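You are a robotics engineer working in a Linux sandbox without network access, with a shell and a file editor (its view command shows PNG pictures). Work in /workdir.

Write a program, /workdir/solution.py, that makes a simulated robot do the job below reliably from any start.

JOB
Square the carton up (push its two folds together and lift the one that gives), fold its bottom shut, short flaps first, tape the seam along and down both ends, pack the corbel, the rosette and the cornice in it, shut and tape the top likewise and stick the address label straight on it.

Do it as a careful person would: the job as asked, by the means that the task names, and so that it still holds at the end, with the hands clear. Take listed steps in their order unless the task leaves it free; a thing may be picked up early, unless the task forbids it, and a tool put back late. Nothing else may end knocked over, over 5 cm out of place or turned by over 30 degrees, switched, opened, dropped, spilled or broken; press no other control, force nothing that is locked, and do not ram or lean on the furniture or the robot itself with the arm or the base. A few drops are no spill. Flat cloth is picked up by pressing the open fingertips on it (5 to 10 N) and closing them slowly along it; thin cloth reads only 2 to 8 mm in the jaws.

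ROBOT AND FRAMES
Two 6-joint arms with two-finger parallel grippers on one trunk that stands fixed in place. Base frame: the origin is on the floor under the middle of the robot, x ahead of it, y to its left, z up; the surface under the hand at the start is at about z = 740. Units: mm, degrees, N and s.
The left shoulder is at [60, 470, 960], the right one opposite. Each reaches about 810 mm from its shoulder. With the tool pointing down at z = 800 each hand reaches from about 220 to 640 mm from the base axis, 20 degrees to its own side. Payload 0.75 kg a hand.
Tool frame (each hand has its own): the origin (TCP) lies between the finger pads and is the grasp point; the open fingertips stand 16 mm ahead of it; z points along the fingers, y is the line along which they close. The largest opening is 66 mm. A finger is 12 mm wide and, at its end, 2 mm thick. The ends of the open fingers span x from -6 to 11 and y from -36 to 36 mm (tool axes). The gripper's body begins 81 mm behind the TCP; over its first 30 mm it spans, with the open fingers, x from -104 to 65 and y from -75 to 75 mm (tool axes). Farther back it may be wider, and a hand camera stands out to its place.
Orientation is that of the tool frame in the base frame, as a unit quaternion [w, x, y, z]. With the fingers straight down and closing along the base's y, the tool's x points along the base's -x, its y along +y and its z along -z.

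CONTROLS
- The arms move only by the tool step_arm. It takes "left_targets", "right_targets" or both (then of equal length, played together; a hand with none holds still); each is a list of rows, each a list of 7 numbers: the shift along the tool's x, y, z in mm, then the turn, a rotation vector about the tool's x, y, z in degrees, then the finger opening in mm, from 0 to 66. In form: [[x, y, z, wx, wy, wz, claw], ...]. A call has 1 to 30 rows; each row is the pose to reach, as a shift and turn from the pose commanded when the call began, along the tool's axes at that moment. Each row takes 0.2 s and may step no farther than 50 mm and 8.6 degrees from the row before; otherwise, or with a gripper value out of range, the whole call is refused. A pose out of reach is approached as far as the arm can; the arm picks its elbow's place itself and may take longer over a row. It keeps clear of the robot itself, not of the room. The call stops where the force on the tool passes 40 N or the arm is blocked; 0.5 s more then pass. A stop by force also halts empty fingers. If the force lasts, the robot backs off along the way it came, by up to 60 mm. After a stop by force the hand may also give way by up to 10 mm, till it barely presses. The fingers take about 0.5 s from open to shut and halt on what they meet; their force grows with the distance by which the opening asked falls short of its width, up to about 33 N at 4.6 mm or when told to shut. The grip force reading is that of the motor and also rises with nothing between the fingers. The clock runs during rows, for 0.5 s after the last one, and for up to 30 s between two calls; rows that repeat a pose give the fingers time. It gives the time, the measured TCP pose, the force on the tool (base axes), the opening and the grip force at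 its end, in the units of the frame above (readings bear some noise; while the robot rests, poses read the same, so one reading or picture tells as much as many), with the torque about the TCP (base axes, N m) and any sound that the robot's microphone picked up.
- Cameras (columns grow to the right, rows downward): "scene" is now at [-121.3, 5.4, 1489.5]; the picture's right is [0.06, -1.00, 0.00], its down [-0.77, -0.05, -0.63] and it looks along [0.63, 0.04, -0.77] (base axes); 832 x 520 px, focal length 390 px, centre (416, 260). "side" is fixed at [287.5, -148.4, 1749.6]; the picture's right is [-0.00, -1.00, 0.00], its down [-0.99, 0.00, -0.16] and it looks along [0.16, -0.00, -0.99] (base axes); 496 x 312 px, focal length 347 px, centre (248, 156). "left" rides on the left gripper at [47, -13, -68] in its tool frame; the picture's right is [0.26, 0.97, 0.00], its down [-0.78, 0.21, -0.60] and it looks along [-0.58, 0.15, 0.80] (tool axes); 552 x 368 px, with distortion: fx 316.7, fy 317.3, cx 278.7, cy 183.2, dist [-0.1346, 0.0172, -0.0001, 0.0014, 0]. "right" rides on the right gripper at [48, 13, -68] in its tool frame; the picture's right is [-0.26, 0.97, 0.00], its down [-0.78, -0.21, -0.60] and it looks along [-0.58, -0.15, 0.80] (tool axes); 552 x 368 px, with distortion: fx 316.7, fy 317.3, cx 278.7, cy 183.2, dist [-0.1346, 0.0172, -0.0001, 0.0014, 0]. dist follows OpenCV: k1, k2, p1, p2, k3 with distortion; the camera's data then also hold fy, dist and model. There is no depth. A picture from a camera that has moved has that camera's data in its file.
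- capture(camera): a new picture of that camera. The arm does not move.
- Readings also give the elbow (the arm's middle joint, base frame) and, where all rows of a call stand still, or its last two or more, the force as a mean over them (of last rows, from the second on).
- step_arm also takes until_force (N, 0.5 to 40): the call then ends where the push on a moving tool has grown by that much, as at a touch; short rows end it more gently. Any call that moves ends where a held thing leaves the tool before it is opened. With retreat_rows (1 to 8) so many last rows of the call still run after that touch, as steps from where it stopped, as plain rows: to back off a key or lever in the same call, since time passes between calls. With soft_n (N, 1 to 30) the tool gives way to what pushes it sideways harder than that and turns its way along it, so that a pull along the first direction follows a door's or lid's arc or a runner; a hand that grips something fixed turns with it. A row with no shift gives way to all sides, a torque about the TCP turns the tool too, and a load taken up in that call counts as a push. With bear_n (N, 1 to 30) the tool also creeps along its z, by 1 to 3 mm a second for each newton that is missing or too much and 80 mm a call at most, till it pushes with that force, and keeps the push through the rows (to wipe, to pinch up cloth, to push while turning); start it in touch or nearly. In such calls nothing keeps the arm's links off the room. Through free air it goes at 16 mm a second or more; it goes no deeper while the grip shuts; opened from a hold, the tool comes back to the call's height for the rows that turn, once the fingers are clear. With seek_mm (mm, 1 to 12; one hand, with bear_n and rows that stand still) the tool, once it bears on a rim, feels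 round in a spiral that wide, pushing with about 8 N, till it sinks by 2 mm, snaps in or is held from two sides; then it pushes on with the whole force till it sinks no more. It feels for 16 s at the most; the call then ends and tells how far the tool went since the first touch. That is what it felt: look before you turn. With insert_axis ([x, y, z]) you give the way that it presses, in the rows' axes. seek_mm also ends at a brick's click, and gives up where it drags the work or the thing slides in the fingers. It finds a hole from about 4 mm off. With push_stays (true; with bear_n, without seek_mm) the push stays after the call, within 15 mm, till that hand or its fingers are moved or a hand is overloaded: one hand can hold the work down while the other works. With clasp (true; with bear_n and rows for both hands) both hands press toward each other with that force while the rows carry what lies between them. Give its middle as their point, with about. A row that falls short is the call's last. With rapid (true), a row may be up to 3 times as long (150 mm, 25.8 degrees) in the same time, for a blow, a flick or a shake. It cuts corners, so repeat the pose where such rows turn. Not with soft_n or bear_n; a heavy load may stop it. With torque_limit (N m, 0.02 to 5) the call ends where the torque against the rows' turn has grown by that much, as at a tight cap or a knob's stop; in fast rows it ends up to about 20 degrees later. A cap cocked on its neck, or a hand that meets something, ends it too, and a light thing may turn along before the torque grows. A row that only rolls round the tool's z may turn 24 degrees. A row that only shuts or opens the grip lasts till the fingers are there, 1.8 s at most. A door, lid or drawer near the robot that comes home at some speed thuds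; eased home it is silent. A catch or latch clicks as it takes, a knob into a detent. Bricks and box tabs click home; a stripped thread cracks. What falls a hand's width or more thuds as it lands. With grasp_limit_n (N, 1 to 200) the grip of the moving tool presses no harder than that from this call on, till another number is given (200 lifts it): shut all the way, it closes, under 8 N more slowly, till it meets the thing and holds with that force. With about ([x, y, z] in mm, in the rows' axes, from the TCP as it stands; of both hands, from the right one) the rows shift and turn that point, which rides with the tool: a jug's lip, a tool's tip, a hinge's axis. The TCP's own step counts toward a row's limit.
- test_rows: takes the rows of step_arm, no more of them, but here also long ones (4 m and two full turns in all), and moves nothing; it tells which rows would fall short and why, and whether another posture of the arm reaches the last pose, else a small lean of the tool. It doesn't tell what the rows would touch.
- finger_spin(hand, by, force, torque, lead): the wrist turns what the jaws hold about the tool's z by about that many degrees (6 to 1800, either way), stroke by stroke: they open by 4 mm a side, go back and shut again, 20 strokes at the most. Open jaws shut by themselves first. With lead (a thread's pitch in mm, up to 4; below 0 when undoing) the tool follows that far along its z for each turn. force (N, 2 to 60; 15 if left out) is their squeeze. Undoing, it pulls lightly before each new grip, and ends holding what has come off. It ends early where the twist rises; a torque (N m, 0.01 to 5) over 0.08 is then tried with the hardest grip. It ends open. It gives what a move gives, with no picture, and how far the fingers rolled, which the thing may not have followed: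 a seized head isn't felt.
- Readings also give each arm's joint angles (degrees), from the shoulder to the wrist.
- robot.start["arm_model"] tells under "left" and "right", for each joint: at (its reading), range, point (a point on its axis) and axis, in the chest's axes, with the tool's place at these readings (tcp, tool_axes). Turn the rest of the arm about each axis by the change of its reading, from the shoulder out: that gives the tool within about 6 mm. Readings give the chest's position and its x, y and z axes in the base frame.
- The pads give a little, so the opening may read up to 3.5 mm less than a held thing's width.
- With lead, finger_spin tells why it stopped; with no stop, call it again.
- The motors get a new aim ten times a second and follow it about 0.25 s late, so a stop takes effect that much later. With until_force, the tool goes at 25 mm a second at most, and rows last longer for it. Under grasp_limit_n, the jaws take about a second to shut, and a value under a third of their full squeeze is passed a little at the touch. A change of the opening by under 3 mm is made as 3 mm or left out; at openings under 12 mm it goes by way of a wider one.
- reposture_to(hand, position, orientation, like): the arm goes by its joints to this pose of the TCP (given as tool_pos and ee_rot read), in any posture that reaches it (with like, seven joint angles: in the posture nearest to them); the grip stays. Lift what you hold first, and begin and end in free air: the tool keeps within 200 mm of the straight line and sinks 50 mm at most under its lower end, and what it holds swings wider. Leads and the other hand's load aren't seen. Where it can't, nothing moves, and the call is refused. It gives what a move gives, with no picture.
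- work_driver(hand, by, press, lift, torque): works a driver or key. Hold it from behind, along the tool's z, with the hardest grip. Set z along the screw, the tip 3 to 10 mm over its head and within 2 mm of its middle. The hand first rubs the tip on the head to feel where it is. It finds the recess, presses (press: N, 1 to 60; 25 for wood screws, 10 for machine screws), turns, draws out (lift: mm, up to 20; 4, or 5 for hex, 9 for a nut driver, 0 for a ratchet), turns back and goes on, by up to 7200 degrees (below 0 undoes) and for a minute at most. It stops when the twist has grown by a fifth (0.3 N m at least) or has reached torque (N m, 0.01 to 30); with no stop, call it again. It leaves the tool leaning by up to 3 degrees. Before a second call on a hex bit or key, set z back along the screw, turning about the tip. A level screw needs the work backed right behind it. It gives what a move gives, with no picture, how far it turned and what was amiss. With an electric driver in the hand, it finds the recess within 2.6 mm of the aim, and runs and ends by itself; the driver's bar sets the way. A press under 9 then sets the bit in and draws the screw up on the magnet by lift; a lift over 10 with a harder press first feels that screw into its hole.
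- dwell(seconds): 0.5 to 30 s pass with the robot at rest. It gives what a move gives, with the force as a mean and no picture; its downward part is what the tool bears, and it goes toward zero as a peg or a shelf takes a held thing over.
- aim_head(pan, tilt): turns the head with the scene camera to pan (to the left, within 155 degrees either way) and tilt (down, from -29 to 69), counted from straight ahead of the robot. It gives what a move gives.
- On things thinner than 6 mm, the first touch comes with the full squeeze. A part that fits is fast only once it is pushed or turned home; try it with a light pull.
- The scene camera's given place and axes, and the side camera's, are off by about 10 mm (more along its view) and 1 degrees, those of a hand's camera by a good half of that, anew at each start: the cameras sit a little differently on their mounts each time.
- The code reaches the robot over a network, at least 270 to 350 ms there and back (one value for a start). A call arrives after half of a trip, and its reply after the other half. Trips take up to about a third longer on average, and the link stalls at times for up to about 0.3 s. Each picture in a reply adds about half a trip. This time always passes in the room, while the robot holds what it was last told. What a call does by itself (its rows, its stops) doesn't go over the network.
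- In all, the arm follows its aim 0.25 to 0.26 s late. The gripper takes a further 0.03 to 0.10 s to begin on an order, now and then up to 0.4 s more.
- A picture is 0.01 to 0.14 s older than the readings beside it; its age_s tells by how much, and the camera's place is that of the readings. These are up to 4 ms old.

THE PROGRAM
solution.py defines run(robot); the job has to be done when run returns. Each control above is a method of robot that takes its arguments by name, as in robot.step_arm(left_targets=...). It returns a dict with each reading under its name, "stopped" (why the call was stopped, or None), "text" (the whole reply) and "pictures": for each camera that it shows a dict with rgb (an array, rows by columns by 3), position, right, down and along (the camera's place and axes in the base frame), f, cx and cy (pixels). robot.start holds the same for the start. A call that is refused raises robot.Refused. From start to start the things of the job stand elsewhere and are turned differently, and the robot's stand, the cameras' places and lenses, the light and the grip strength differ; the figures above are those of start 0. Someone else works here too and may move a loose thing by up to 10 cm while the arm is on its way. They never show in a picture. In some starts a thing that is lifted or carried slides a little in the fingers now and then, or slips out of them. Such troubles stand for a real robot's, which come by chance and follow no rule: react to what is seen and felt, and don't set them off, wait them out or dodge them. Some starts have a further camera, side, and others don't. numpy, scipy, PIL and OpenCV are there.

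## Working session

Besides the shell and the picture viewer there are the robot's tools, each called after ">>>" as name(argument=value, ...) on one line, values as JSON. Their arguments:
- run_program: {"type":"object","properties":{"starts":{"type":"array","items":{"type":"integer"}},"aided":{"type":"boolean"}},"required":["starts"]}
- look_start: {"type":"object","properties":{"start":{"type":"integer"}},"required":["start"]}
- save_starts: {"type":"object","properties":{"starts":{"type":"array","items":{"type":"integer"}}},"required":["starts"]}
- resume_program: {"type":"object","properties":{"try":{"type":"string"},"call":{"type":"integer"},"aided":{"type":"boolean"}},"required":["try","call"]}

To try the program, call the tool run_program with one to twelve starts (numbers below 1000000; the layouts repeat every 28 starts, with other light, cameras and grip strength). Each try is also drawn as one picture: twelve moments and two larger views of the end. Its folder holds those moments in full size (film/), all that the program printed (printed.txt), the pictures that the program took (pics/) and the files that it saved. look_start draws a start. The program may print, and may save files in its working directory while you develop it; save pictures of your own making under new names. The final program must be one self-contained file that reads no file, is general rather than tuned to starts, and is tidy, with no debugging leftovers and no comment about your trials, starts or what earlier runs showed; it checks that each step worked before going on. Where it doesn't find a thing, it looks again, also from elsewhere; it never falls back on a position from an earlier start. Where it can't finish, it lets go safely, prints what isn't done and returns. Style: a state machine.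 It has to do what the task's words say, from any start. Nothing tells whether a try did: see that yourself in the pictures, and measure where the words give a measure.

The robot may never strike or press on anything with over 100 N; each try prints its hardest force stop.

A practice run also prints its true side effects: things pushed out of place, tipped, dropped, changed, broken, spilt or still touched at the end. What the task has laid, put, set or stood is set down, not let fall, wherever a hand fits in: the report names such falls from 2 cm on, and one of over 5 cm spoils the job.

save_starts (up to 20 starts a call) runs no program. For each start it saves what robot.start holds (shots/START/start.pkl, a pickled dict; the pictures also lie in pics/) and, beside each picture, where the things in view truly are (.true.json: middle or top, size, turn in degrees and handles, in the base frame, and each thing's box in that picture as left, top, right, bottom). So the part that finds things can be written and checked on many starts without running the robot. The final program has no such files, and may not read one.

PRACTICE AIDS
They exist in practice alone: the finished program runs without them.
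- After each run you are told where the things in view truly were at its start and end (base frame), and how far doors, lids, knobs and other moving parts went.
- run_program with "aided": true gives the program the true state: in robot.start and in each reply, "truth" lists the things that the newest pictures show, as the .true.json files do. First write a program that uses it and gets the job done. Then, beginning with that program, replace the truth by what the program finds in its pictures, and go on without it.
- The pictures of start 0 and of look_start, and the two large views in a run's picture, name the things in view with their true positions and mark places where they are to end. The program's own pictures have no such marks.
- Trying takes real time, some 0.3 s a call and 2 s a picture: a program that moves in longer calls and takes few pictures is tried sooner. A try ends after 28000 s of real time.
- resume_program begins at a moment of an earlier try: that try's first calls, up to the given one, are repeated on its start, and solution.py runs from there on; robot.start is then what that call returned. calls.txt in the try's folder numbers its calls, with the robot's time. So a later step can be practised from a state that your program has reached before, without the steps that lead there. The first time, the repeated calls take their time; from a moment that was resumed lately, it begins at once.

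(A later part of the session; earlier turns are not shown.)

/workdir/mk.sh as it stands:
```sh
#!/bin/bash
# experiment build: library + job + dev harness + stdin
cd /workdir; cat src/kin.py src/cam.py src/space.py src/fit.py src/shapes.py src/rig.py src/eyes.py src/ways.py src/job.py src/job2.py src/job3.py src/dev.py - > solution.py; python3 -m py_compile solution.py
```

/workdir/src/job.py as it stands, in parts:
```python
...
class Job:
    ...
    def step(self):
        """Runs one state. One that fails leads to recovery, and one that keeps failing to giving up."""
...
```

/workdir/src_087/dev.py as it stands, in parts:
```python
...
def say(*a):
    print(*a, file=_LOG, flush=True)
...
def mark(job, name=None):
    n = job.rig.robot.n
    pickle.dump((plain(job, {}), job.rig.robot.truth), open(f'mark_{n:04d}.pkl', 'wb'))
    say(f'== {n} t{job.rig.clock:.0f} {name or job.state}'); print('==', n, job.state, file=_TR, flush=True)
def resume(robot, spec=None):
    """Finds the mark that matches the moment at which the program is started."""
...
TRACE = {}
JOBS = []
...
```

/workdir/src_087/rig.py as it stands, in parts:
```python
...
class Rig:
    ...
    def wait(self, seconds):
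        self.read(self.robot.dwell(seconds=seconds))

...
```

```bash
cd /workdir; cat src/job2.py
```

```text
    # Folding an end shut

    def rim(self):
        """Coordinates on the carton, from the level of its upper hinges."""
        return Frame(self.eyes.places["carton"], 48)

    def box(self, upper):
        """The shape of the standing carton with its upper flaps at these angles."""
        return carton(upper, SHUT if self.upright else UPRIGHT)

    def see_carton(self, upper=None, doubt=(3, 2)):
        """Makes sure that the carton stands about where it was left, and with its flaps as they are meant to be."""
        eyes = self.eyes
        if upper:
            eyes.shapes["carton"] = self.box(upper)
        eyes.loosen("carton", lying(*doubt, 0.1))
        if not eyes.look("scene", "carton"):
            raise Trouble("the carton is not as it should be")

    def pinch_wall(self, side=-1):
        """Takes a long wall and its upright flap between the right fingers, unless they hold it already."""
        def pinch(z):
            return self.rim().tip(5, 76.5 * side, z, 90 + 90 * side)
        if self.right.grip:
            self.ways.transit("right", pinch(115), grip=66, within=4)
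            self.eyes.align("right", "carton")
            self.rig.go(right=pinch(85), speed=80, within=4)
            self.rig.go(right=pinch(-10), speed=80, grips={"right": 50}, within=3)
        elif self.rim().local(tip_of(self.right.at))[2] > -6:
            self.right.push = np.zeros(3)
            self.rig.fingers("right", 20)
            self.rig.go(right=raised(self.right.at, -10 - self.rim().local(tip_of(self.right.at))[2]), speed=60, within=3)
        if self.right.grip and self.rig.fingers("right", 0) > 9:
            raise Trouble("the fingers do not pinch the wall")

    def astray(self, goal):
        """Whether the carton stands too far from a place to be worked on there."""
        place = self.eyes.places["carton"]
        return gap(place, goal)[0] > 22 or abs(wrap(heading_of(place) - heading_of(goal), 180)) > 9

    def hold_at(self, goal, side=-1):
        """Has the right hand hold the carton by a wall, standing at goal."""
        self.pinch_wall(side)
        if self.astray(goal):
            self.swing_carton(goal, 0)
            self.see_carton()

    def swing_carton(self, goal, by):
        """Lifts the carton a little by the wall that the right hand pinches, turns it and sets it down at goal."""
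        rig, start = self.rig, Frame(self.eyes.places["carton"]).T
        hold, by = inv(start) @ self.right.want, by + wrap(heading_of(goal) - heading_of(start), 180)
        path = [placed(*(start[:3, 3] + u * (goal - start)[:3, 3] * (1, 1, 0)), heading_of(start) + u * by) @ hold
                for u in np.linspace(0, 1, math.ceil(abs(by) / 7) + 2)]
        self.right.push = np.zeros(3)
        rig.go(right=[raised(T, 13) for T in path], speed=120, within=3)
        rig.touch("right", raised(path[-1], 2), (0, 0, -1.5))
        self.eyes.expect("carton", goal, lying(5, 3))

    def spread(self, side):
        """Bends a long flap outward with the left hand, so that the short flaps pass it."""
        def finger(n, z):
            return self.rim().tip(-55, side * n, z, 0, 20)
        self.ways.transit("left", finger(30, 105), grip=0, within=4)
        self.rig.go(finger(35, 55), within=4)
        self.left.push = self.rim().vector(0, 4 * side, 0)
        self.rig.move(finger(96, 50), speed=50, hold=1)
        self.left.push = np.zeros(3)
        self.rig.move([finger(50, 55), finger(40, 105)], speed=80)

    def crease(self, n, squaring):
        """Folds the near short flap in with the left hand and nips it against its wall, so that it stays shut."""
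        rig, left, right = self.rig, self.left, self.right

        def straddle(inward, z):
            return self.rim().tip(inward - 105, n, z, 0, 15, 90)

        def folding(angle, radius, off):
            inward, z = swing(angle, radius, off)
            return straddle(inward - 34, z - 13)
        if self.flaps_bent:
            self.spread(-np.sign(self.rim().local(tip_of(right.at))[1]))
        self.flaps_bent = True
        self.ways.transit("left", folding(0, 70, 45), grip=66, within=4)
        rig.go(folding(0, 50, 28))
        for angles in ((15, 30, 45), (60, 75, 90)):
            c, s = cs(angles[-1])
            left.push, right.push = 2.5 * self.rim().vector(c, 0, -s), self.rim().vector(-squaring, 0, 0)
            rig.move([folding(angle, 46, 3) for angle in angles], right.want, speed=60)
            if gap(left.at, left.want)[0] > 20:
                raise Trouble("the short flap jams")
        left.push, right.push = -2 * EZ, np.zeros(3)
        rig.move(straddle(9, -35), right.want, speed=50)
        rig.fingers("left", 16)
        self.flaps_bent = False
        return [straddle(9, -35), straddle(9, 15), straddle(-45, 70), straddle(-85, 110)]

    def let_go(self, hand, way, opening=66):
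        self.rig.arms[hand].push = np.zeros(3)
        self.rig.fingers(hand, opening)
        self.rig.move(**{hand: way}, speed=100)

    def crease_first(self):
        self.hold_at(self.stand(), 1)
        self.let_go("left", self.crease(-25, 2))
        self.swing_carton(self.stand(), -180)
        self.see_carton((0, 90, 0, 0))
        return "crease_second"

    def crease_second(self):
        self.let_go("left", self.crease(15, 1))
        self.swing_carton(self.bench(), 0)
        self.see_carton((90, 90, 0, 0))
        return "fold_long"

    def fold_far_flap(self, s=-60.0):
        """Folds the farther long flap down with the left hand, and holds it."""
        rig, left = self.rig, self.left

        def folding(angle, radius, off):
            inward, z = swing(angle, radius, off)
            return self.rim().tip(s, 75 - inward, z, 0, 32, 0, -15)
        self.ways.transit("left", folding(0, 95, 55), grip=0, within=4)
        self.eyes.align("left", "carton")
        rig.go(folding(0, 60, 30))
        force, self.flaps_bent = 5.0, True
        for angles in ((0, 15), (30,), (45,), (60,), (75, 90)):
            way = -self.rim().vector(0, *cs(angles[-1]))
            for again in range(4):
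                left.push = force * way
                rig.move([folding(angle, 61 - angle / 11, 5) for angle in angles[-1 if again else 0:]], speed=60, hold=min(again, 1))
                lag = way @ (tip_of(left.want) - tip_of(left.at))
                force = np.clip(force + 0.15 * lag, 4, 12)
                if lag < 9:
                    break
            else:
                raise Trouble("the long flap jams")
        left.push, self.folded, self.flaps_bent = -10 * EZ, max(self.folded, 1), False
        rig.move(left.want, hold=2)

    def fold_near_flap(self, rim):
        """Folds the nearer long flap down with the right hand; the left one then takes both flaps over."""
        rig, left, right = self.rig, self.left, self.right

        def folding(angle, radius, off):
            inward, z = swing(angle, radius, off)
            return rim.tip(60, inward - 50, z, -90, 0, -90)
        rig.move(right=folding(0, 52, 12), speed=80)
        for angles in ((15, 30), (45, 60), (75, 90)):
            c, s = cs(angles[-1])
            right.push = 2.8 * rim.vector(0, c, -s)
            rig.move(right=[folding(angle, 50, 3) for angle in angles], speed=60)
            if gap(right.at, right.want)[0] > 25:
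                raise Trouble("the second long flap jams")
        right.push, self.folded = -8 * EZ, 2
        rig.move(right=right.want, hold=2)
        left.push = np.zeros(3)
        rig.move(self.rim().tip(-60, 15, 18, 0, 32), speed=60)
        rig.go(self.rim().tip(-60, 0, 15, 0, 32), grips={"left": 56})
        rig.press("left", self.rim().tip(-60, 0, 5, 0, 32), 10)
        right.push = np.zeros(3)
        rig.go(right=lifted(right, shifted(right.want, rim.vector(30, 0, 0)), 60), within=9)
        self.rest("right")
        self.see_carton(SHUT, (5, 3))

    def fold_long_flaps(self, s):
        """Folds both long flaps; the right hand, which pinches the nearer wall, holds the carton for the first."""
        self.fold_far_flap(s)
        rim = self.rim()
        rim.T = shifted(rim.T, rim.vector(0, rim.local(tip_of(self.right.at))[1] + 76.5, 0))
        self.let_go("right", raised(self.right.want, 30), 13)
        self.rig.move(right=rim.tip(50, -76, 50, -90, 0, -90), speed=100, grips={"right": 50}, hold=2)
        self.fold_near_flap(rim)
        return "tape"

    def fold_long(self):
        self.hold_at(self.bench())
        return self.fold_long_flaps(-60)

    def refold(self):
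        """Presses down again the long flaps that have sprung up."""
        if self.astray(self.bench()):
            self.slide_carton(self.bench())
            self.rig.go(*[lifted(arm, arm.want, 110) for arm in (self.left, self.right)], within=9)
            self.rest("right")
        self.fold_far_flap()
        self.ways.transit("right", self.rim().tip(60, -62, 100, -90, 0, -90), grip=50, within=4)
        self.fold_near_flap(self.rim())
        return "tape"

    # Taping

    def gun_arc(self, home):
        """The tool's poses as it tips the lying gun up about its roller: first pivoting in the fingers, then with them.

        Where the arm is at its limits, the gun is taken askew or drawn nearer meanwhile.
        """
        def poses(askew, draw):
            place = home @ placed(*GUN_GRASP[:3, 3], askew) @ pose(-GUN_GRASP[:3, 3])
            for angle in (0, 8, 16, 25, 34, GUN_DROOP, 52, 61, 70):
                held = min(angle, GUN_DROOP)
                x, y, z = [(GUN_HEEL + turn(EY, a) @ (GUN_GRASP[:3, 3] - GUN_HEEL))[k] for k, a in enumerate((held, held, angle))]
                yield place @ pose(vec(x, y, z) + vec(-draw, 0, 0.15) * (angle - held), turn(EY, angle - held) @ aim(180))
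        for askew, draw in sorted(itertools.product(range(-18, 19, 2), (0, 1, 2, 3)), key=lambda way: abs(way[0]) + 3 * way[1]):
            path = list(poses(askew, draw))
            if self.right.follow(path + [raised(path[-1], 40)], self.right.joints(raised(path[0], 110)))[0] > 4:
                return path
        raise Trouble("the tape gun is out of reach")

    def take_gun(self):
        """Picks the gun up by its handle, so that it hangs from the fingers at the angle for taping."""
        rig, right, eyes = self.rig, self.right, self.eyes
        if not any(self.sight("right", "gun", lambda place: raised(self.gun_arc(Frame(place).T)[0], 110)) for _ in range(3)):
            raise Trouble("the tape gun does not stay put")
        if self.gun_shelved and gap(self.gun_home, eyes.places["gun"])[0] > 25:
            self.gun_home = Frame(eyes.places["gun"]).T
        path = self.gun_arc(Frame(eyes.places["gun"]).T)
        rig.go(right=raised(path[0], 35), speed=100, grips={"right": 56})
        rig.go(right=path[0], speed=80, within=3)
        if not 17 < rig.fingers("right", 0, grasp_limit_n=16) < 30:
            raise Trouble("the grip missed the tape gun")
        eyes.forget("gun")
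        self.gun_shelved, right.load = False, 1.5
        rig.move(right=path[1:6], speed=80, hold=1)
        rig.fingers("right", 0, grasp_limit_n=200)
        self.carried, self.gun_hold = "gun", GUN_HOLD
        right.load, right.cargo = 3.0, apply(inv(GUN_HOLD), np.vstack([s.corners for s in GUN.solids]))
        rig.move(right=path[6:] + [raised(path[-1], 40)], speed=100)

    def hold_gun(self, place):
        self.gun_hold = inv(place) @ self.right.at
        self.right.point = inv(self.gun_hold)[:3, 3]

    def see_gun(self, doubt, sure, *sources):
        """Whether the gun shows in the right hand; it is then known better how it sits there.

        The roller's place is taken as known along the direction sure.
        """
        eyes, right = self.eyes, self.right
        place, sure = right.at @ inv(self.gun_hold), np.r_[sure, 0, 0, 0]
        spread = lever(place[:3, 3] - right.at[:3, 3]) @ along(right.at[:3, :3]) @ np.diag(doubt * vec(1, 0.7, 1, 1.2, 1.4, 1.2))
        P = spread @ spread.T
        eyes.expect("gun", place, P - np.outer(P @ sure, P @ sure) / (sure @ P @ sure + 2))
        seen = [name for source in sources for name in eyes.look(source, "carton", "gun")]
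        self.hold_gun(eyes.places.pop("gun"))
        return "gun" in seen

    def tape(self):
        """Rolls the tape up the far end, along the seam and down the near end, and tears it off."""
        rig, left, right = self.rig, self.left, self.right
        line, lag, prised = vec(0, 2 + 3 * self.failures["check_tape"], 3), np.zeros(3), np.zeros(3)

        def gun(s, z, pitch):
            """The roller at a point over the seam; the gun is canted so that pressing keeps it against the hand."""
            c, k = cs(pitch)
            axes = np.c_[(k, 0, -c), (c, 0, k), (0, -1, 0)] @ turn(EY, np.interp(pitch, (-30, 20, 60), (0, 2, 4)))
            return self.rim().T @ pose(vec(s, 0, z) + line - lag, axes) @ self.gun_hold

        def roller():
            return apply(inv(self.rim().T) @ right.at, right.point) - line

        def roll(push, *stations, **options):
            """Moves the roller, and follows how the gun swings where the push prises the fingers apart."""
            right.push = self.rim().vector(*push)
            rig.move(right=[gun(*station) for station in stations], **options)
            change = -np.sign(push[0]) * max(right.opening - shut - 0.5, 0) * vec(1.5, 9, 0) - prised
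            self.hold_gun(right.at @ inv(self.gun_hold) @ pose(change))
            prised[:] += change
            return np.linalg.norm(change)

        def hover(*stations, **options):
            """Comes to rest clear of the carton, which shows how the arm sags under the gun."""
            right.push = np.zeros(3)
            rig.go(right=[gun(*station) for station in stations], **options)
            right.bound()

        def correct(shift):
            self.hold_gun(shifted(right.at @ inv(self.gun_hold), self.rim().vector(*shift)))

        def feel(push, station):
            """Bears on a face, which tells by how much the gun gives in the fingers."""
            way = vec(1, 0, -0.5) if push[0] < 0 else unit(push)
            for _ in range(4):
                swung = roll(push, station, speed=40, hold=2)
                given = (roller() - vec(station[0], 0, station[1])) @ push / (way @ push)
                correct(-way * np.clip(given, -20, 20))
                if max(given * (way @ unit(push)), swung) < 4:
                    break
            lag[1] = np.clip(lag[1] + 0.5 * roller()[1], -15, 15)

        def steer(sure, trust):
            """Looks where the roller is on the face that it touches; trust is what counts of that along s, n and z."""
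            before, axes = roller(), (right.at @ inv(self.gun_hold))[:3, :3]
            self.see_gun(2.5, self.rim().vector(*sure), "scene")
            self.hold_gun(pose(self.rim().point(*(line + before + (roller() - before) * trust)), axes))

        def lay(push, start, *stations):
            """Rolls along a face; if that is not heard to pay tape out, once more, harder and a little to the side."""
            push, usual = vec(*push), line[1]
            for again in (False, True):
                if again:
                    off, push = -9 * unit(push)[[0, 2, 1]], push * (1.0 if prised.any() else 1.3)
                    line[1] = min(usual + 7, 15)
                    roll((0, 0, 0), *[station + off for station in (stations[-1], start)], speed=90)
                rig.sounds = []
                feel(push, start)
                roll(push, start, *stations, speed=40)
                if right.opening < EMPTY:
                    raise Trouble("the tape gun slipped out")
                if "rip" in rig.sounds:
                    return
            line[1] = usual

        def on_top(s, z=11):
            return s, z, np.interp(s, (-88, -48, -5, 35, 88), (18, 12, 6, -6, 0))

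        def lay_seam(start, end):
            """Rolls along the seam in stretches; before each, a roller that has strayed is lifted back onto the seam."""
            for _ in range(math.ceil((start - end) / 45) + 2):
                lay((0, 0, -5.5), on_top(start), on_top(max(start - 55, end)))
                steer(EZ, (0.75, 0.85, 0))
                start, aside = roller()[:2]
                if abs(aside) > 7:
                    roll((0, 0, 0), on_top(start + 6, 19), speed=60, hold=1)
                    start += 6
                if start < end + 18:
                    return start
            raise Trouble("the roller does not roll along")

        def to_edge(push, stations, beyond):
            """Rolls on till the face ends."""
            for station in stations:
                roll(push, station, speed=40, hold=1)
                if beyond(*roller()):
                    return station
            raise Trouble("the roller does not come over the edge")
        self.take_gun()
        shut = right.opening
        self.ways.transit("right", gun(150, 22, -28), within=3)
        if not self.see_gun(4, np.zeros(3), "scene", "left"):
            raise Trouble("the tape gun is not in the hand")
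        hover((140, -38, -30), within=2)
        feel((-3.5, 0, 0), (121, -41, -30))
        steer(EX, (0, 1, 0.6))
        lay((-5.5, 0, 0), (121, -41, -30), (121, -6, -30))
        height = to_edge((-5.5, 0, 0), [(121, z, -32) for z in range(7, 48, 7)], lambda s, n, z: s < 106)[1]
        roll((0, 0, 0), (95, height, -28), speed=180)
        hover(on_top(99, 23), speed=100, within=5)
        feel((0, 0, -3.5), on_top(99))
        steer(EZ, (0.8, 1, 0))
        reached = lay_seam(97, 38)
        left.push, line[1] = np.zeros(3), line[1] + 3
        rig.move(self.rim().tip(-60, 0, 28, 0, 32), speed=60)
        rig.go([self.rim().tip(-60, 50, 30, 0, 32), self.rim().tip(-55, 52, 30, -50, 55)], grips={"left": 0})
        rig.press("left", self.rim().tip(-55, 52, 13, -50, 55), 13)
        lay_seam(reached, -92)
        to_edge((0, 0, -5.5), [(s, 11, 20) for s in range(-100, -160, -8)], lambda s, n, z: s < -111 or z < 2)
        lag[:], line[1] = 0, 7 + 3 * self.failures["check_tape"]
        hover((-132, 4, 25), (-138, 0, 55), (-138, -18, 62), speed=70, within=4)
        steer(EX, (0, 1, 0.4))
        roll((0, 0, 0), (-131, -18, 62), speed=70)
        feel((3.5, 0, 0), (-121, -18, 62))
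        lay((5.5, 0, 0), (-121, -18, 62), (-121, -54, 62))
        if roller()[2] > -45:
            roll((5.5, 0, 0), (-121, -64, 62), speed=40, hold=1)
        roll((0, 0, 0), (-135, -55, 55), (-170, 10, 20), (-140, 90, 0), speed=60)
        left.push, right.point = np.zeros(3), np.zeros(3)
        rig.move([raised(left.want, 15), shifted(left.want, self.rim().vector(-30, 90, 70))], speed=100)
        self.rest("left")
        self.put_gun_back()
        return "check_tape"

    def put_gun_back(self):
        rig, right = self.rig, self.right
        self.eyes.relax("right")
        path = self.gun_arc(self.gun_home)[::-1]
        self.ways.transit("right", raised(path[0], 40), within=4)
        rig.move(right=path[:4], speed=100)
        right.load = 1.5
        rig.move(right=path[4:], speed=60, hold=1, grasp_limit_n=16)
        self.unload(right)
        rig.fingers("right", 56, grasp_limit_n=200)
        rig.go(right=raised(right.want, 110), grips={"right": 66}, within=9)
        self.eyes.expect("gun", self.gun_home, lying(8, 6))
        if not self.eyes.look("right", "gun"):
            self.find("gun")
        self.gun_shelved = gap(self.gun_home, self.eyes.places["gun"])[0] < 25

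    def tape_tint(self, spots):
        """For each four spots (s, z) of the seam's line: how much more orange than the card beside it the last picture shows them."""
        view, rim = self.eyes.view, self.rim()
        points = np.array([[rim.point(s, n, z) for n in (-10, -5, 0, 5, 10, -52, -46, -40, 40, 46, 52)] for s, z in spots])
        tints = view.camera.sample(points, view.log) @ np.float32([1, 0, -1])
        tints[view.camera.sample(points, view.free) < 0.5] = np.nan
        return (tints[:, :5].mean(1) - np.fmin(tints[:, 5:8].mean(1), tints[:, 8:].mean(1))).reshape(-1, 4).mean(1)

    def check_tape(self):
        """Looks at the seam and at both ends."""
        self.rest()
        self.see_carton(SHUT, (8, 4))
        gaps = self.tape_tint([(s, 4) for s in range(-94, 96, 4)]) < 0.2
        for hand, end in (("right", 1), ("left", -1)):
            self.ways.transit(hand, lifted(self.rig.arms[hand], self.rim().tip(205 * end, 0, 0, 90 + 90 * end), 45), within=9)
            self.eyes.align(hand, "carton")
            gaps = np.r_[gaps, self.tape_tint([(108 * end, z) for z in (-9, -13, -17, -21, -31, -33, -35, -37)]) < 0.08]
            self.rest(hand)
        if gaps.any():
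            if self.failures["check_tape"] < 2:
                raise Trouble("the tape does not run all the way")
            self.doubts.append(f"the tape on the {'top' if self.upright else 'bottom'} does not look complete")
        self.failures["check_tape"] = 0
        return "take_label" if self.upright else "turn_over"

    # Turning the carton over

    @staticmethod
    def clasp(middle, heading, lean, roll=0.0, half=108.0):
        """The poses of both hands with their fingertips on the carton's ends."""
        ends, half = Frame(placed(*middle, heading)), half + 5 * cs(lean)[0]
        return ends.tip(-half, 0, 0, 0, lean, roll), ends.tip(half, 0, 0, 180, lean, -roll)

    def carry(self, force, *stations, **options):
        """Takes both hands through clasping poses while they press toward each other."""
        way = vec(*cs(stations[-1][1]), 0)
        self.left.push, self.right.push = force * way, -force * way
        self.rig.move(*zip(*[self.clasp(*station) for station in stations]), **options)

    def stands(self):
        return self.rim().point(0, 0, -51), self.rim().heading

    def slide_carton(self, place):
        """Clasps the carton by its ends and slides it to a place."""
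        arms = self.left, self.right
        lean = next((lean for limit in (596, 603) for lean in (35, 24, 13, 0) if all(
            margin(arm.joints(T)) > 2 and stretch(arm, T) < limit for arm, T in zip(arms, self.clasp(*self.stands(), lean, 0, 140)))), 35)
        for arm, T in zip(arms, self.clasp(*self.stands(), lean, 0, 175)):
            self.ways.transit(arm.hand, lifted(arm, T, 90), grip=66, within=4)
            self.eyes.align(arm.hand, "carton")
        (start, heading), goal, turned = self.stands(), place[:3, 3] - 3 * EZ, heading_of(place)
        self.rig.go(*[[lifted(arm, wide, 60), close] for arm, wide, close in
                      zip(arms, self.clasp(start, heading, lean, 0, 140), self.clasp(start, heading, lean, 0, 125))])
        self.carry(5, (start, heading, lean), speed=30)
        for part in np.split(np.linspace(0, 1, 13)[1:], 3):
            self.carry(5, *[(start + (goal - start) * u, heading + (turned - heading) * u, lean + (35 - lean) * u) for u in part],
                       speed=60)
        self.carry(0, (goal, turned, 35, 0, 125))
        self.eyes.expect("carton", place, lying(14, 4))
        self.see_carton()

    def turn_over(self):
        """Brings the carton square to the robot and turns it over between the hands; one on its side, by a quarter."""
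        rig, clasp, carry, spot = self.rig, self.clasp, self.carry, (max(395, self.ways.edge + 85), self.lane())
        self.slide_carton(placed(*spot, MIDDLE[self.turned], -90))
        (start, heading), by = self.stands(), 90 if self.turned else 180
        turned = (self.turned + by) % 360
        rig.go(*zip(*[clasp(start + 30 * EZ, heading, lean, roll, 140)
                      for lean, roll in [(50, 0)] + [(70, -roll) for roll in range(0, by + 1, 45)]]))
        rig.go(*clasp(start, heading, 70, -by, 123))
        carry(10, (start, heading, 70, -by), speed=30)
        top, low = vec(*spot, 925), vec(*spot, MIDDLE[turned] + 2)
        carry(10, (start + 30 * EZ, heading, 70, -by), (top, -90, 90, -by), speed=80)
        carry(10, *[(top, -90, 90, roll) for roll in range(10 - by, 1, 10)], speed=110)
        carry(10, (top, -90, 70), (low + 15 * EZ, -90, 70), speed=80)
        carry(10, (low, -90, 70), speed=30)
        carry(0, (low + 5 * EZ, -90, 70, 0, 126), speed=60)
        rig.go(*clasp(vec(*spot, TABLE + 203), -90, 60, 0, 160), within=9)
        self.eyes.expect("carton", placed(*spot, MIDDLE[turned], -90), lying(10, 4), carton(SHUT, UPRIGHT, 0, turned))
        self.eyes.glance("scene")
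        if not self.eyes.spot("carton", 0.63):
            self.rest()
            return self.which_way_up()
        return self.turned_to(turned)

    def which_way_up(self):
        """Looks how far the carton has been turned over."""
        last = self.eyes.places["carton"]
        self.eyes.glance("scene")
        k = self.eyes.recognise("carton", [(placed(*last[:2, 3], height, heading_of(last)), carton(SHUT, UPRIGHT, 0, turned))
                                           for turned, height in MIDDLE.items()])
        if k is None:
            raise Trouble("cannot make out the carton")
        return self.turned_to(list(MIDDLE)[k])

    def turned_to(self, turned):
        self.turned = turned
        if not self.upright:
            return "turn_over"
        self.folded = 0
        return "to_bench"
```

```bash
cd /workdir; ./mk.sh <<'E'


def run(robot):
    TRACE['lay_seam'] = ('scene',)
    job = resume(robot); JOBS[:] = [job]
    for _ in range(12):
        if job.state in ('turn_over', 'take_label', 'done') or sum(job.failures.values()) > 2: break
        job.step(); job.rig.wait(0.5); mark(job)
    say('END', job.state, dict(job.failures), job.doubts)
E
grep "^==" runs/087_start43/log.txt | tr '\n' ';'; echo; grep "^==" runs/087_start36/log.txt | tr '\n' ';'; echo;  grep "^==" runs/087_start44/log.txt | tr '\n' ';'
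```

```text
== 13 t34 clear_table;== 37 t73 clear_table;== 60 t118 clear_table;== 85 t164 clear_table;== 86 t165 lay_out;== 110 t220 lay_out;== 132 t265 lay_out;== 136 t277 square_up;== 170 t339 wedge;== 184 t372 stand_up;== 201 t405 crease_first;== 220 t449 crease_second;== 237 t477 fold_long;== 270 t529 tape;== 358 t713 check_tape;== 373 t752 recover;== 377 t760 refold;== 409 t812 tape;== 497 t995 check_tape;== 512 t1035 recover;== 516 t1043 refold;== 544 t1089 tape;== 630 t1275 check_tape;== 642 t1314 turn_over;== 674 t1388 to_bench;== 694 t1430 pack;== 726 t1493 pack;== 753 t1538 pack;== 775 t1580 pack;== 797 t1623 pack;== 798 t1624 fold_top;== 855 t1731 tape;== 935 t1909 check_tape;== 950 t1954 recover;== 954 t1966 refold;== 983 t2016 tape;== 1066 t2205 check_tape;== 1081 t2249 recover;== 1085 t2262 refold;== 1114 t2312 tape;== 1191 t2484 check_tape;== 1203 t2526 take_label;== 1218 t2557 stick_label;== 1232 t2594 dab_label;== 1278 t2659 done;
== 14 t36 clear_table;== 34 t71 clear_table;== 50 t104 clear_table;== 70 t141 clear_table;== 71 t142 lay_out;== 92 t187 lay_out;== 113 t232 lay_out;== 117 t245 square_up;== 148 t301 wedge;== 159 t331 stand_up;== 175 t363 crease_first;== 194 t408 crease_second;== 210 t434 fold_long;== 241 t490 tape;== 331 t676 check_tape;== 343 t714 turn_over;== 374 t789 to_bench;== 393 t832 pack;== 421 t881 pack;== 451 t930 pack;== 476 t973 pack;== 477 t975 fold_top;== 529 t1075 tape;== 619 t1269 check_tape;== 634 t1312 recover;== 638 t1321 refold;== 665 t1370 tape;== 749 t1550 check_tape;== 765 t1596 recover;== 769 t1607 refold;== 797 t1657 tape;== 884 t1852 check_tape;== 896 t1894 take_label;== 910 t1925 stick_label;== 927 t1967 dab_label;== 988 t2054 done;
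== 13 t34 clear_table;== 23 t56 clear_table;== 47 t94 clear_table;== 65 t124 clear_table;== 87 t162 clear_table;== 88 t163 lay_out;== 111 t210 lay_out;== 132 t253 lay_out;== 136 t266 square_up;== 169 t322 wedge;== 181 t353 stand_up;== 197 t385 crease_first;== 216 t428 crease_second;== 232 t455 fold_long;== 263 t509 tape;== 338 t665 check_tape;== 351 t705 turn_over;== 385 t781 to_bench;== 406 t824 pack;== 435 t873 pack;== 462 t916 pack;== 490 t962 pack;== 491 t963 fold_top;== 537 t1047 recover;== 549 t1068 recover;== 556 t1075 recover;== 563 t1082 recover;
```

>>> resume_program(try="runs/087_start43", call=270, aided=true)

```text
start 43: the program ran to its end; ended at 745 s after 104 calls; force stops 2, the hardest at 40 N; side effects: cast corbel is still touched; cast rosette is still touched; cast cornice is still touched; picture: runs/088_start43/film.png
truly, at the start (base frame, mm): corbel middle [631.0, -51.0, 765.0], turned -94.0 degrees; carton inside top [398.0, -140.0, 818.0], turned -90.0 degrees; rosette middle [560.0, 111.0, 751.0], turned -10.0 degrees; cornice middle [644.0, -221.0, 757.0], turned -154.0 degrees; address label middle [635.0, -365.0, 815.0], turned -90.0 degrees; mould stock middle [485.0, 760.0, 811.0], turned -90.0 degrees; mould slipper middle [405.0, 560.0, 800.0], turned -90.0 degrees; zinc cornice profile middle [485.0, 820.0, 794.0], turned -90.0 degrees; packing piece middle [420.0, 880.0, 805.0], turned -90.0 degrees; carton back bottom flap middle [354.0, -290.0, 751.0], turned to 0.0 degrees (shut 90.0, open 0.0); carton back wall middle [440.0, -290.0, 751.0], turned to 178.0 degrees (shut 90.0, open 0.0); red pillar middle [455.0, 360.0, 784.0], turned -90.0 degrees; carton back top flap middle [526.0,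 -290.0, 751.0], turned to 0.0 degrees (shut 90.0, open 0.0); carton front bottom flap middle [354.0, -140.0, 742.0], turned to 0.0 degrees (shut 90.0, open 0.0); cheek block middle [360.0, 360.0, 760.0], turned -90.0 degrees; carton left bottom flap middle [358.0, -110.0, 748.0], turned to 0.0 degrees (shut 90.0, open 0.0)
truly, at the end (base frame, mm): carton middle [424.0, -77.0, 864.0], turned 140.0 degrees; corbel middle [1.0, -135.0, 858.0], turned -108.0 degrees; carton inside top [374.0, -135.0, 906.0], turned 140.0 degrees; rosette middle [47.0, -10.0, 844.0], turned -91.0 degrees; cornice middle [-1.0, 108.0, 850.0], turned -108.0 degrees; address label middle [635.0, -365.0, 815.0], turned -90.0 degrees; cheek block middle [360.0, 360.0, 760.0], turned -90.0 degrees; red pillar middle [455.0, 360.0, 784.0], turned -90.0 degrees; green pillar middle [455.0, 300.0, 789.0], turned -90.0 degrees; cheek block middle [360.0, 298.0, 760.0], turned -90.0 degrees; red tape gun middle [460.0, -505.0, 769.0], turned 4.0 degrees; brass wing nut middle [370.0, 228.0, 750.0], turned -90.0 degrees; mould slipper middle [405.0, 560.0, 800.0], turned -90.0 degrees; carton back wall middle [319.0, -190.0, 864.0], turned to 92.6 degrees (shut 90.0, open 0.0); carton back bottom flap middle [344.0, -161.0, 912.0], turned to 90.0 degrees (shut 90.0, open 0.0); brass wing nut middle [440.0, 228.0, 750.0], turned -90.0 degrees
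truly, parts that move: carton back bottom flap turns from 90 (shut) to 0 (open) degrees: 0 at the start, -2.2 to 90.4 on the way, 90 at the end; carton back wall turns from 90 (shut) to 0 (open) degrees: 178 at the start, 89.3 to 178 on the way, 92.6 at the end; carton back top flap turns from 90 (shut) to 0 (open) degrees: 0 at the start, -0.7 to 3 on the way, 0.8 at the end; carton front bottom flap turns from 90 (shut) to 0 (open) degrees: 0 at the start, -3.3 to 90.4 on the way, 90.3 at the end; carton left bottom flap turns from 90 (shut) to 0 (open) degrees: 0 at the start, 0 to 157.6 on the way, 90.9 at the end; carton left wall turns from 90 (shut) to 0 (open) degrees: 2 at the start, 2 to 90.7 on the way, 87.4 at the end; carton left top flap turns from 90 (shut) to 0 (open) degrees: 0 at the start, 0 to 0 on the way, 0 at the end; carton front top flap turns from 90 (shut) to 0 (open) degrees: 0 at the start, -1.7 to 1.2 on the way, 0.4 at the end
```

>>> resume_program(try="runs/087_start44", call=491, aided=true)

```text
start 44: the program ran to its end; ended at 1283 s after 157 calls; force stops 3, the hardest at 40 N; side effects: none; picture: runs/089_start44/film.png
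truly, at the start (base frame, mm): carton middle [344.0, -169.0, 742.0], turned -79.0 degrees; corbel middle [394.0, 68.0, 765.0], turned -35.0 degrees; carton inside top [302.0, -177.0, 818.0], turned -79.0 degrees; rosette middle [463.0, 159.0, 751.0], turned -11.0 degrees; cornice middle [557.0, -24.0, 757.0], turned 139.0 degrees; address label middle [615.0, -380.0, 815.0], turned -101.0 degrees; red tape gun middle [384.0, -504.0, 769.0], turned 9.0 degrees; carton back top flap middle [457.0, -299.0, 751.0], turned to 0.0 degrees (shut 90.0, open 0.0); carton back wall middle [373.0, -316.0, 751.0], turned to 178.0 degrees (shut 90.0, open 0.0); label feeder middle [640.0, -385.0, 777.0], turned -101.0 degrees; carton left top flap middle [419.0, -123.0, 748.0], turned to 0.0 degrees (shut 90.0, open 0.0); carton left wall middle [338.0, -140.0, 748.0], turned to 2.0 degrees (shut 90.0, open 0.0); carton back bottom flap middle [288.0, -333.0, 751.0], turned to 0.0 degrees (shut 90.0, open 0.0); brass wing nut middle [320.0, 228.0, 750.0], turned -90.0 degrees; brass wing nut middle [390.0, 228.0, 750.0], turned -90.0 degrees; push knob middle [475.0, 230.0, 763.0], turned -90.0 degrees
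truly, at the end (base frame, mm): carton middle [336.0, -190.0, 790.0], turned 141.0 degrees; corbel middle [437.0, -150.0, 772.0], turned -128.0 degrees; carton inside top [384.0, -130.0, 748.0], turned 141.0 degrees; rosette middle [392.0, -107.0, 756.0], turned -38.0 degrees; cornice middle [386.0, -128.0, 784.0], turned 49.0 degrees; address label middle [615.0, -380.0, 815.0], turned -101.0 degrees; red pillar middle [405.0, 360.0, 784.0], turned -90.0 degrees; green pillar middle [405.0, 300.0, 789.0], turned -90.0 degrees; red tape gun middle [392.0, -499.0, 769.0], turned 9.0 degrees; cheek block middle [310.0, 360.0, 760.0], turned -90.0 degrees; cheek block middle [310.0, 298.0, 760.0], turned -90.0 degrees; mould slipper middle [355.0, 560.0, 800.0], turned -90.0 degrees; brace middle [485.0, 385.0, 745.0], turned -90.0 degrees; brass wing nut middle [320.0, 228.0, 750.0], turned -90.0 degrees; brass wing nut middle [390.0, 228.0, 750.0], turned -90.0 degrees; push knob middle [475.0, 230.0, 763.0], turned -90.0 degrees
truly, parts that move: carton back top flap turns from 90 (shut) to 0 (open) degrees: 0 at the start, -0.8 to 90.5 on the way, 90.3 at the end; carton back wall turns from 90 (shut) to 0 (open) degrees: 178 at the start, 88.5 to 178 on the way, 91.1 at the end; carton left top flap turns from 90 (shut) to 0 (open) degrees: 0 at the start, 0 to 92.4 on the way, 90 at the end; carton left wall turns from 90 (shut) to 0 (open) degrees: 2 at the start, 2 to 91.5 on the way, 88.9 at the end; carton back bottom flap turns from 90 (shut) to 0 (open) degrees: 0 at the start, -2.3 to 90.5 on the way, 90.1 at the end; carton left bottom flap turns from 90 (shut) to 0 (open) degrees: 0 at the start, 0 to 157.4 on the way, 89.7 at the end; carton front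 bottom flap turns from 90 (shut) to 0 (open) degrees: 0 at the start, -3.1 to 90.5 on the way, 90.1 at the end; carton front top flap turns from 90 (shut) to 0 (open) degrees: 0 at the start, -2.5 to 90.4 on the way, 90.2 at the end
```

>>> resume_program(try="runs/087_start36", call=477, aided=true)

```text
start 36: the program ran to its end; ended at 1306 s after 158 calls; force stops 0; side effects: none; picture: runs/090_start36/film.png
truly, at the start (base frame, mm): carton middle [446.0, -159.0, 742.0], turned -80.0 degrees; corbel middle [387.0, 52.0, 765.0], turned 120.0 degrees; carton inside top [404.0, -166.0, 818.0], turned -80.0 degrees; rosette middle [588.0, 13.0, 751.0], turned -171.0 degrees; cornice middle [494.0, 118.0, 757.0], turned -78.0 degrees; address label middle [667.0, -334.0, 815.0], turned -96.0 degrees; carton front bottom flap middle [361.0, -174.0, 742.0], turned to 0.0 degrees (shut 90.0, open 0.0); carton left bottom flap middle [360.0, -143.0, 748.0], turned to 0.0 degrees (shut 90.0, open 0.0); carton back bottom flap middle [386.0, -321.0, 751.0], turned to 0.0 degrees (shut 90.0, open 0.0); carton left wall middle [441.0, -129.0, 748.0], turned to 2.0 degrees (shut 90.0, open 0.0); carton back wall middle [471.0, -307.0, 751.0], turned to 178.0 degrees (shut 90.0, open 0.0); brass wing nut middle [420.0, 228.0, 750.0], turned -90.0 degrees; carton left top flap middle [522.0, -115.0, 748.0], turned to 0.0 degrees (shut 90.0, open 0.0); carton front top flap middle [531.0, -144.0, 742.0], turned to 0.0 degrees (shut 90.0, open 0.0); carton back top flap middle [556.0, -292.0, 751.0], turned to 0.0 degrees (shut 90.0, open 0.0); cheek block middle [410.0, 298.0, 760.0], turned -90.0 degrees
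truly, at the end (base frame, mm): carton middle [335.0, -187.0, 790.0], turned 140.0 degrees; corbel middle [433.0, -146.0, 772.0], turned 48.0 degrees; carton inside top [384.0, -128.0, 748.0], turned 140.0 degrees; rosette middle [395.0, -101.0, 756.0], turned -128.0 degrees; cornice middle [390.0, -123.0, 784.0], turned -130.0 degrees; address label middle [667.0, -334.0, 815.0], turned -96.0 degrees; cheek block middle [410.0, 360.0, 760.0], turned -90.0 degrees; cheek block middle [410.0, 298.0, 760.0], turned -90.0 degrees; red pillar middle [505.0, 360.0, 784.0], turned -90.0 degrees; green pillar middle [505.0, 300.0, 789.0], turned -90.0 degrees; red tape gun middle [524.0, -516.0, 769.0], turned -16.0 degrees; brass wing nut middle [420.0, 228.0, 750.0], turned -90.0 degrees; mould slipper middle [455.0, 560.0, 800.0], turned -90.0 degrees; brass wing nut middle [490.0, 228.0, 750.0], turned -90.0 degrees; brace middle [585.0, 385.0, 745.0], turned -90.0 degrees; carton front top flap middle [359.0, -158.0, 838.0], turned to 90.1 degrees (shut 90.0, open 0.0)
truly, parts that move: carton front bottom flap turns from 90 (shut) to 0 (open) degrees: 0 at the start, -3.3 to 90.3 on the way, 90.1 at the end; carton left bottom flap turns from 90 (shut) to 0 (open) degrees: 0 at the start, 0 to 156.6 on the way, 89.8 at the end; carton back bottom flap turns from 90 (shut) to 0 (open) degrees: 0 at the start, -2.3 to 90.3 on the way, 90.1 at the end; carton left wall turns from 90 (shut) to 0 (open) degrees: 2 at the start, 2 to 91.7 on the way, 87.4 at the end; carton back wall turns from 90 (shut) to 0 (open) degrees: 178 at the start, 88.3 to 178 on the way, 92.6 at the end; carton left top flap turns from 90 (shut) to 0 (open) degrees: 0 at the start, 0 to 90.9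 on the way, 90 at the end; carton front top flap turns from 90 (shut) to 0 (open) degrees: 0 at the start, -2.9 to 90.4 on the way, 90.1 at the end; carton back top flap turns from 90 (shut) to 0 (open) degrees: 0 at the start, -1.6 to 90.4 on the way, 90.3 at the end
```

```bash
cd /workdir; for d in runs/088* runs/089* runs/090*; do echo "## $d"; grep -E "TROUBLE|STOP|END|tint|^==" $d/log.txt | grep -v "left the tool" | cut -c1-220; done; ls -la --time-style=full-iso runs/088*/log.txt runs/089*/log.txt runs/090*/log.txt; uptime; ps aux --sort=-%cpu | head -5
```

```text
## runs/088_start43
== 362 t706 check_tape
  tint scene 55 57 59 61 63 64 66 67 68 69 71 74
  tint right 47 55
  tint left 78 61
== 374 t745 turn_over
END turn_over {'check_tape': 0} []
## runs/089_start44
== 552 t1073 tape
== 636 t1242 check_tape
  tint scene 55 57 60 62 64 66 66 68 69 71 72 76
  tint right 53 47
  tint left 53 32
== 648 t1283 take_label
END take_label {'check_tape': 0} []
## runs/090_start36
== 534 t1083 tape
== 623 t1263 check_tape
  tint scene 48 49 52 54 54 56 57 61 61 62 65 67
  tint right 66 54
  tint left 55 30
== 635 t1305 take_label
END take_label {'check_tape': 0} []
-rw-r--r-- 1 agent agent 2927 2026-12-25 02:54:05.163781831 +0000 runs/088_start43/log.txt
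-rw-r--r-- 1 agent agent 3848 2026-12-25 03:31:55.626848300 +0000 runs/089_start44/log.txt
-rw-r--r-- 1 agent agent 3686 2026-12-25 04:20:32.522717305 +0000 runs/090_start36/log.txt
 04:22:42 up 17:33,  0 users,  load average: 0.54, 0.24, 0.08
USER       PID %CPU %MEM    VSZ   RSS TTY      STAT START   TIME COMMAND
agent    19247 12.5  0.0   5776  2928 ?        S    04:22   0:00 bash /dev/fd/3
root     19081  0.8  0.0      0     0 ?        I    03:18   0:31 [kdamond.0]
root         1  0.5  0.3  69888 16088 ?        S<Ll Dec24   6:00 /process_api --firecracker-init --addr 0.0.0.0:2024 --max-ws-buffer-size 32768 --block-local-connections --log-vsock-port 5002 --control-vsock-port 5001 --listen-vsock-port 2024 --tcp-readiness-only --auth-required
```

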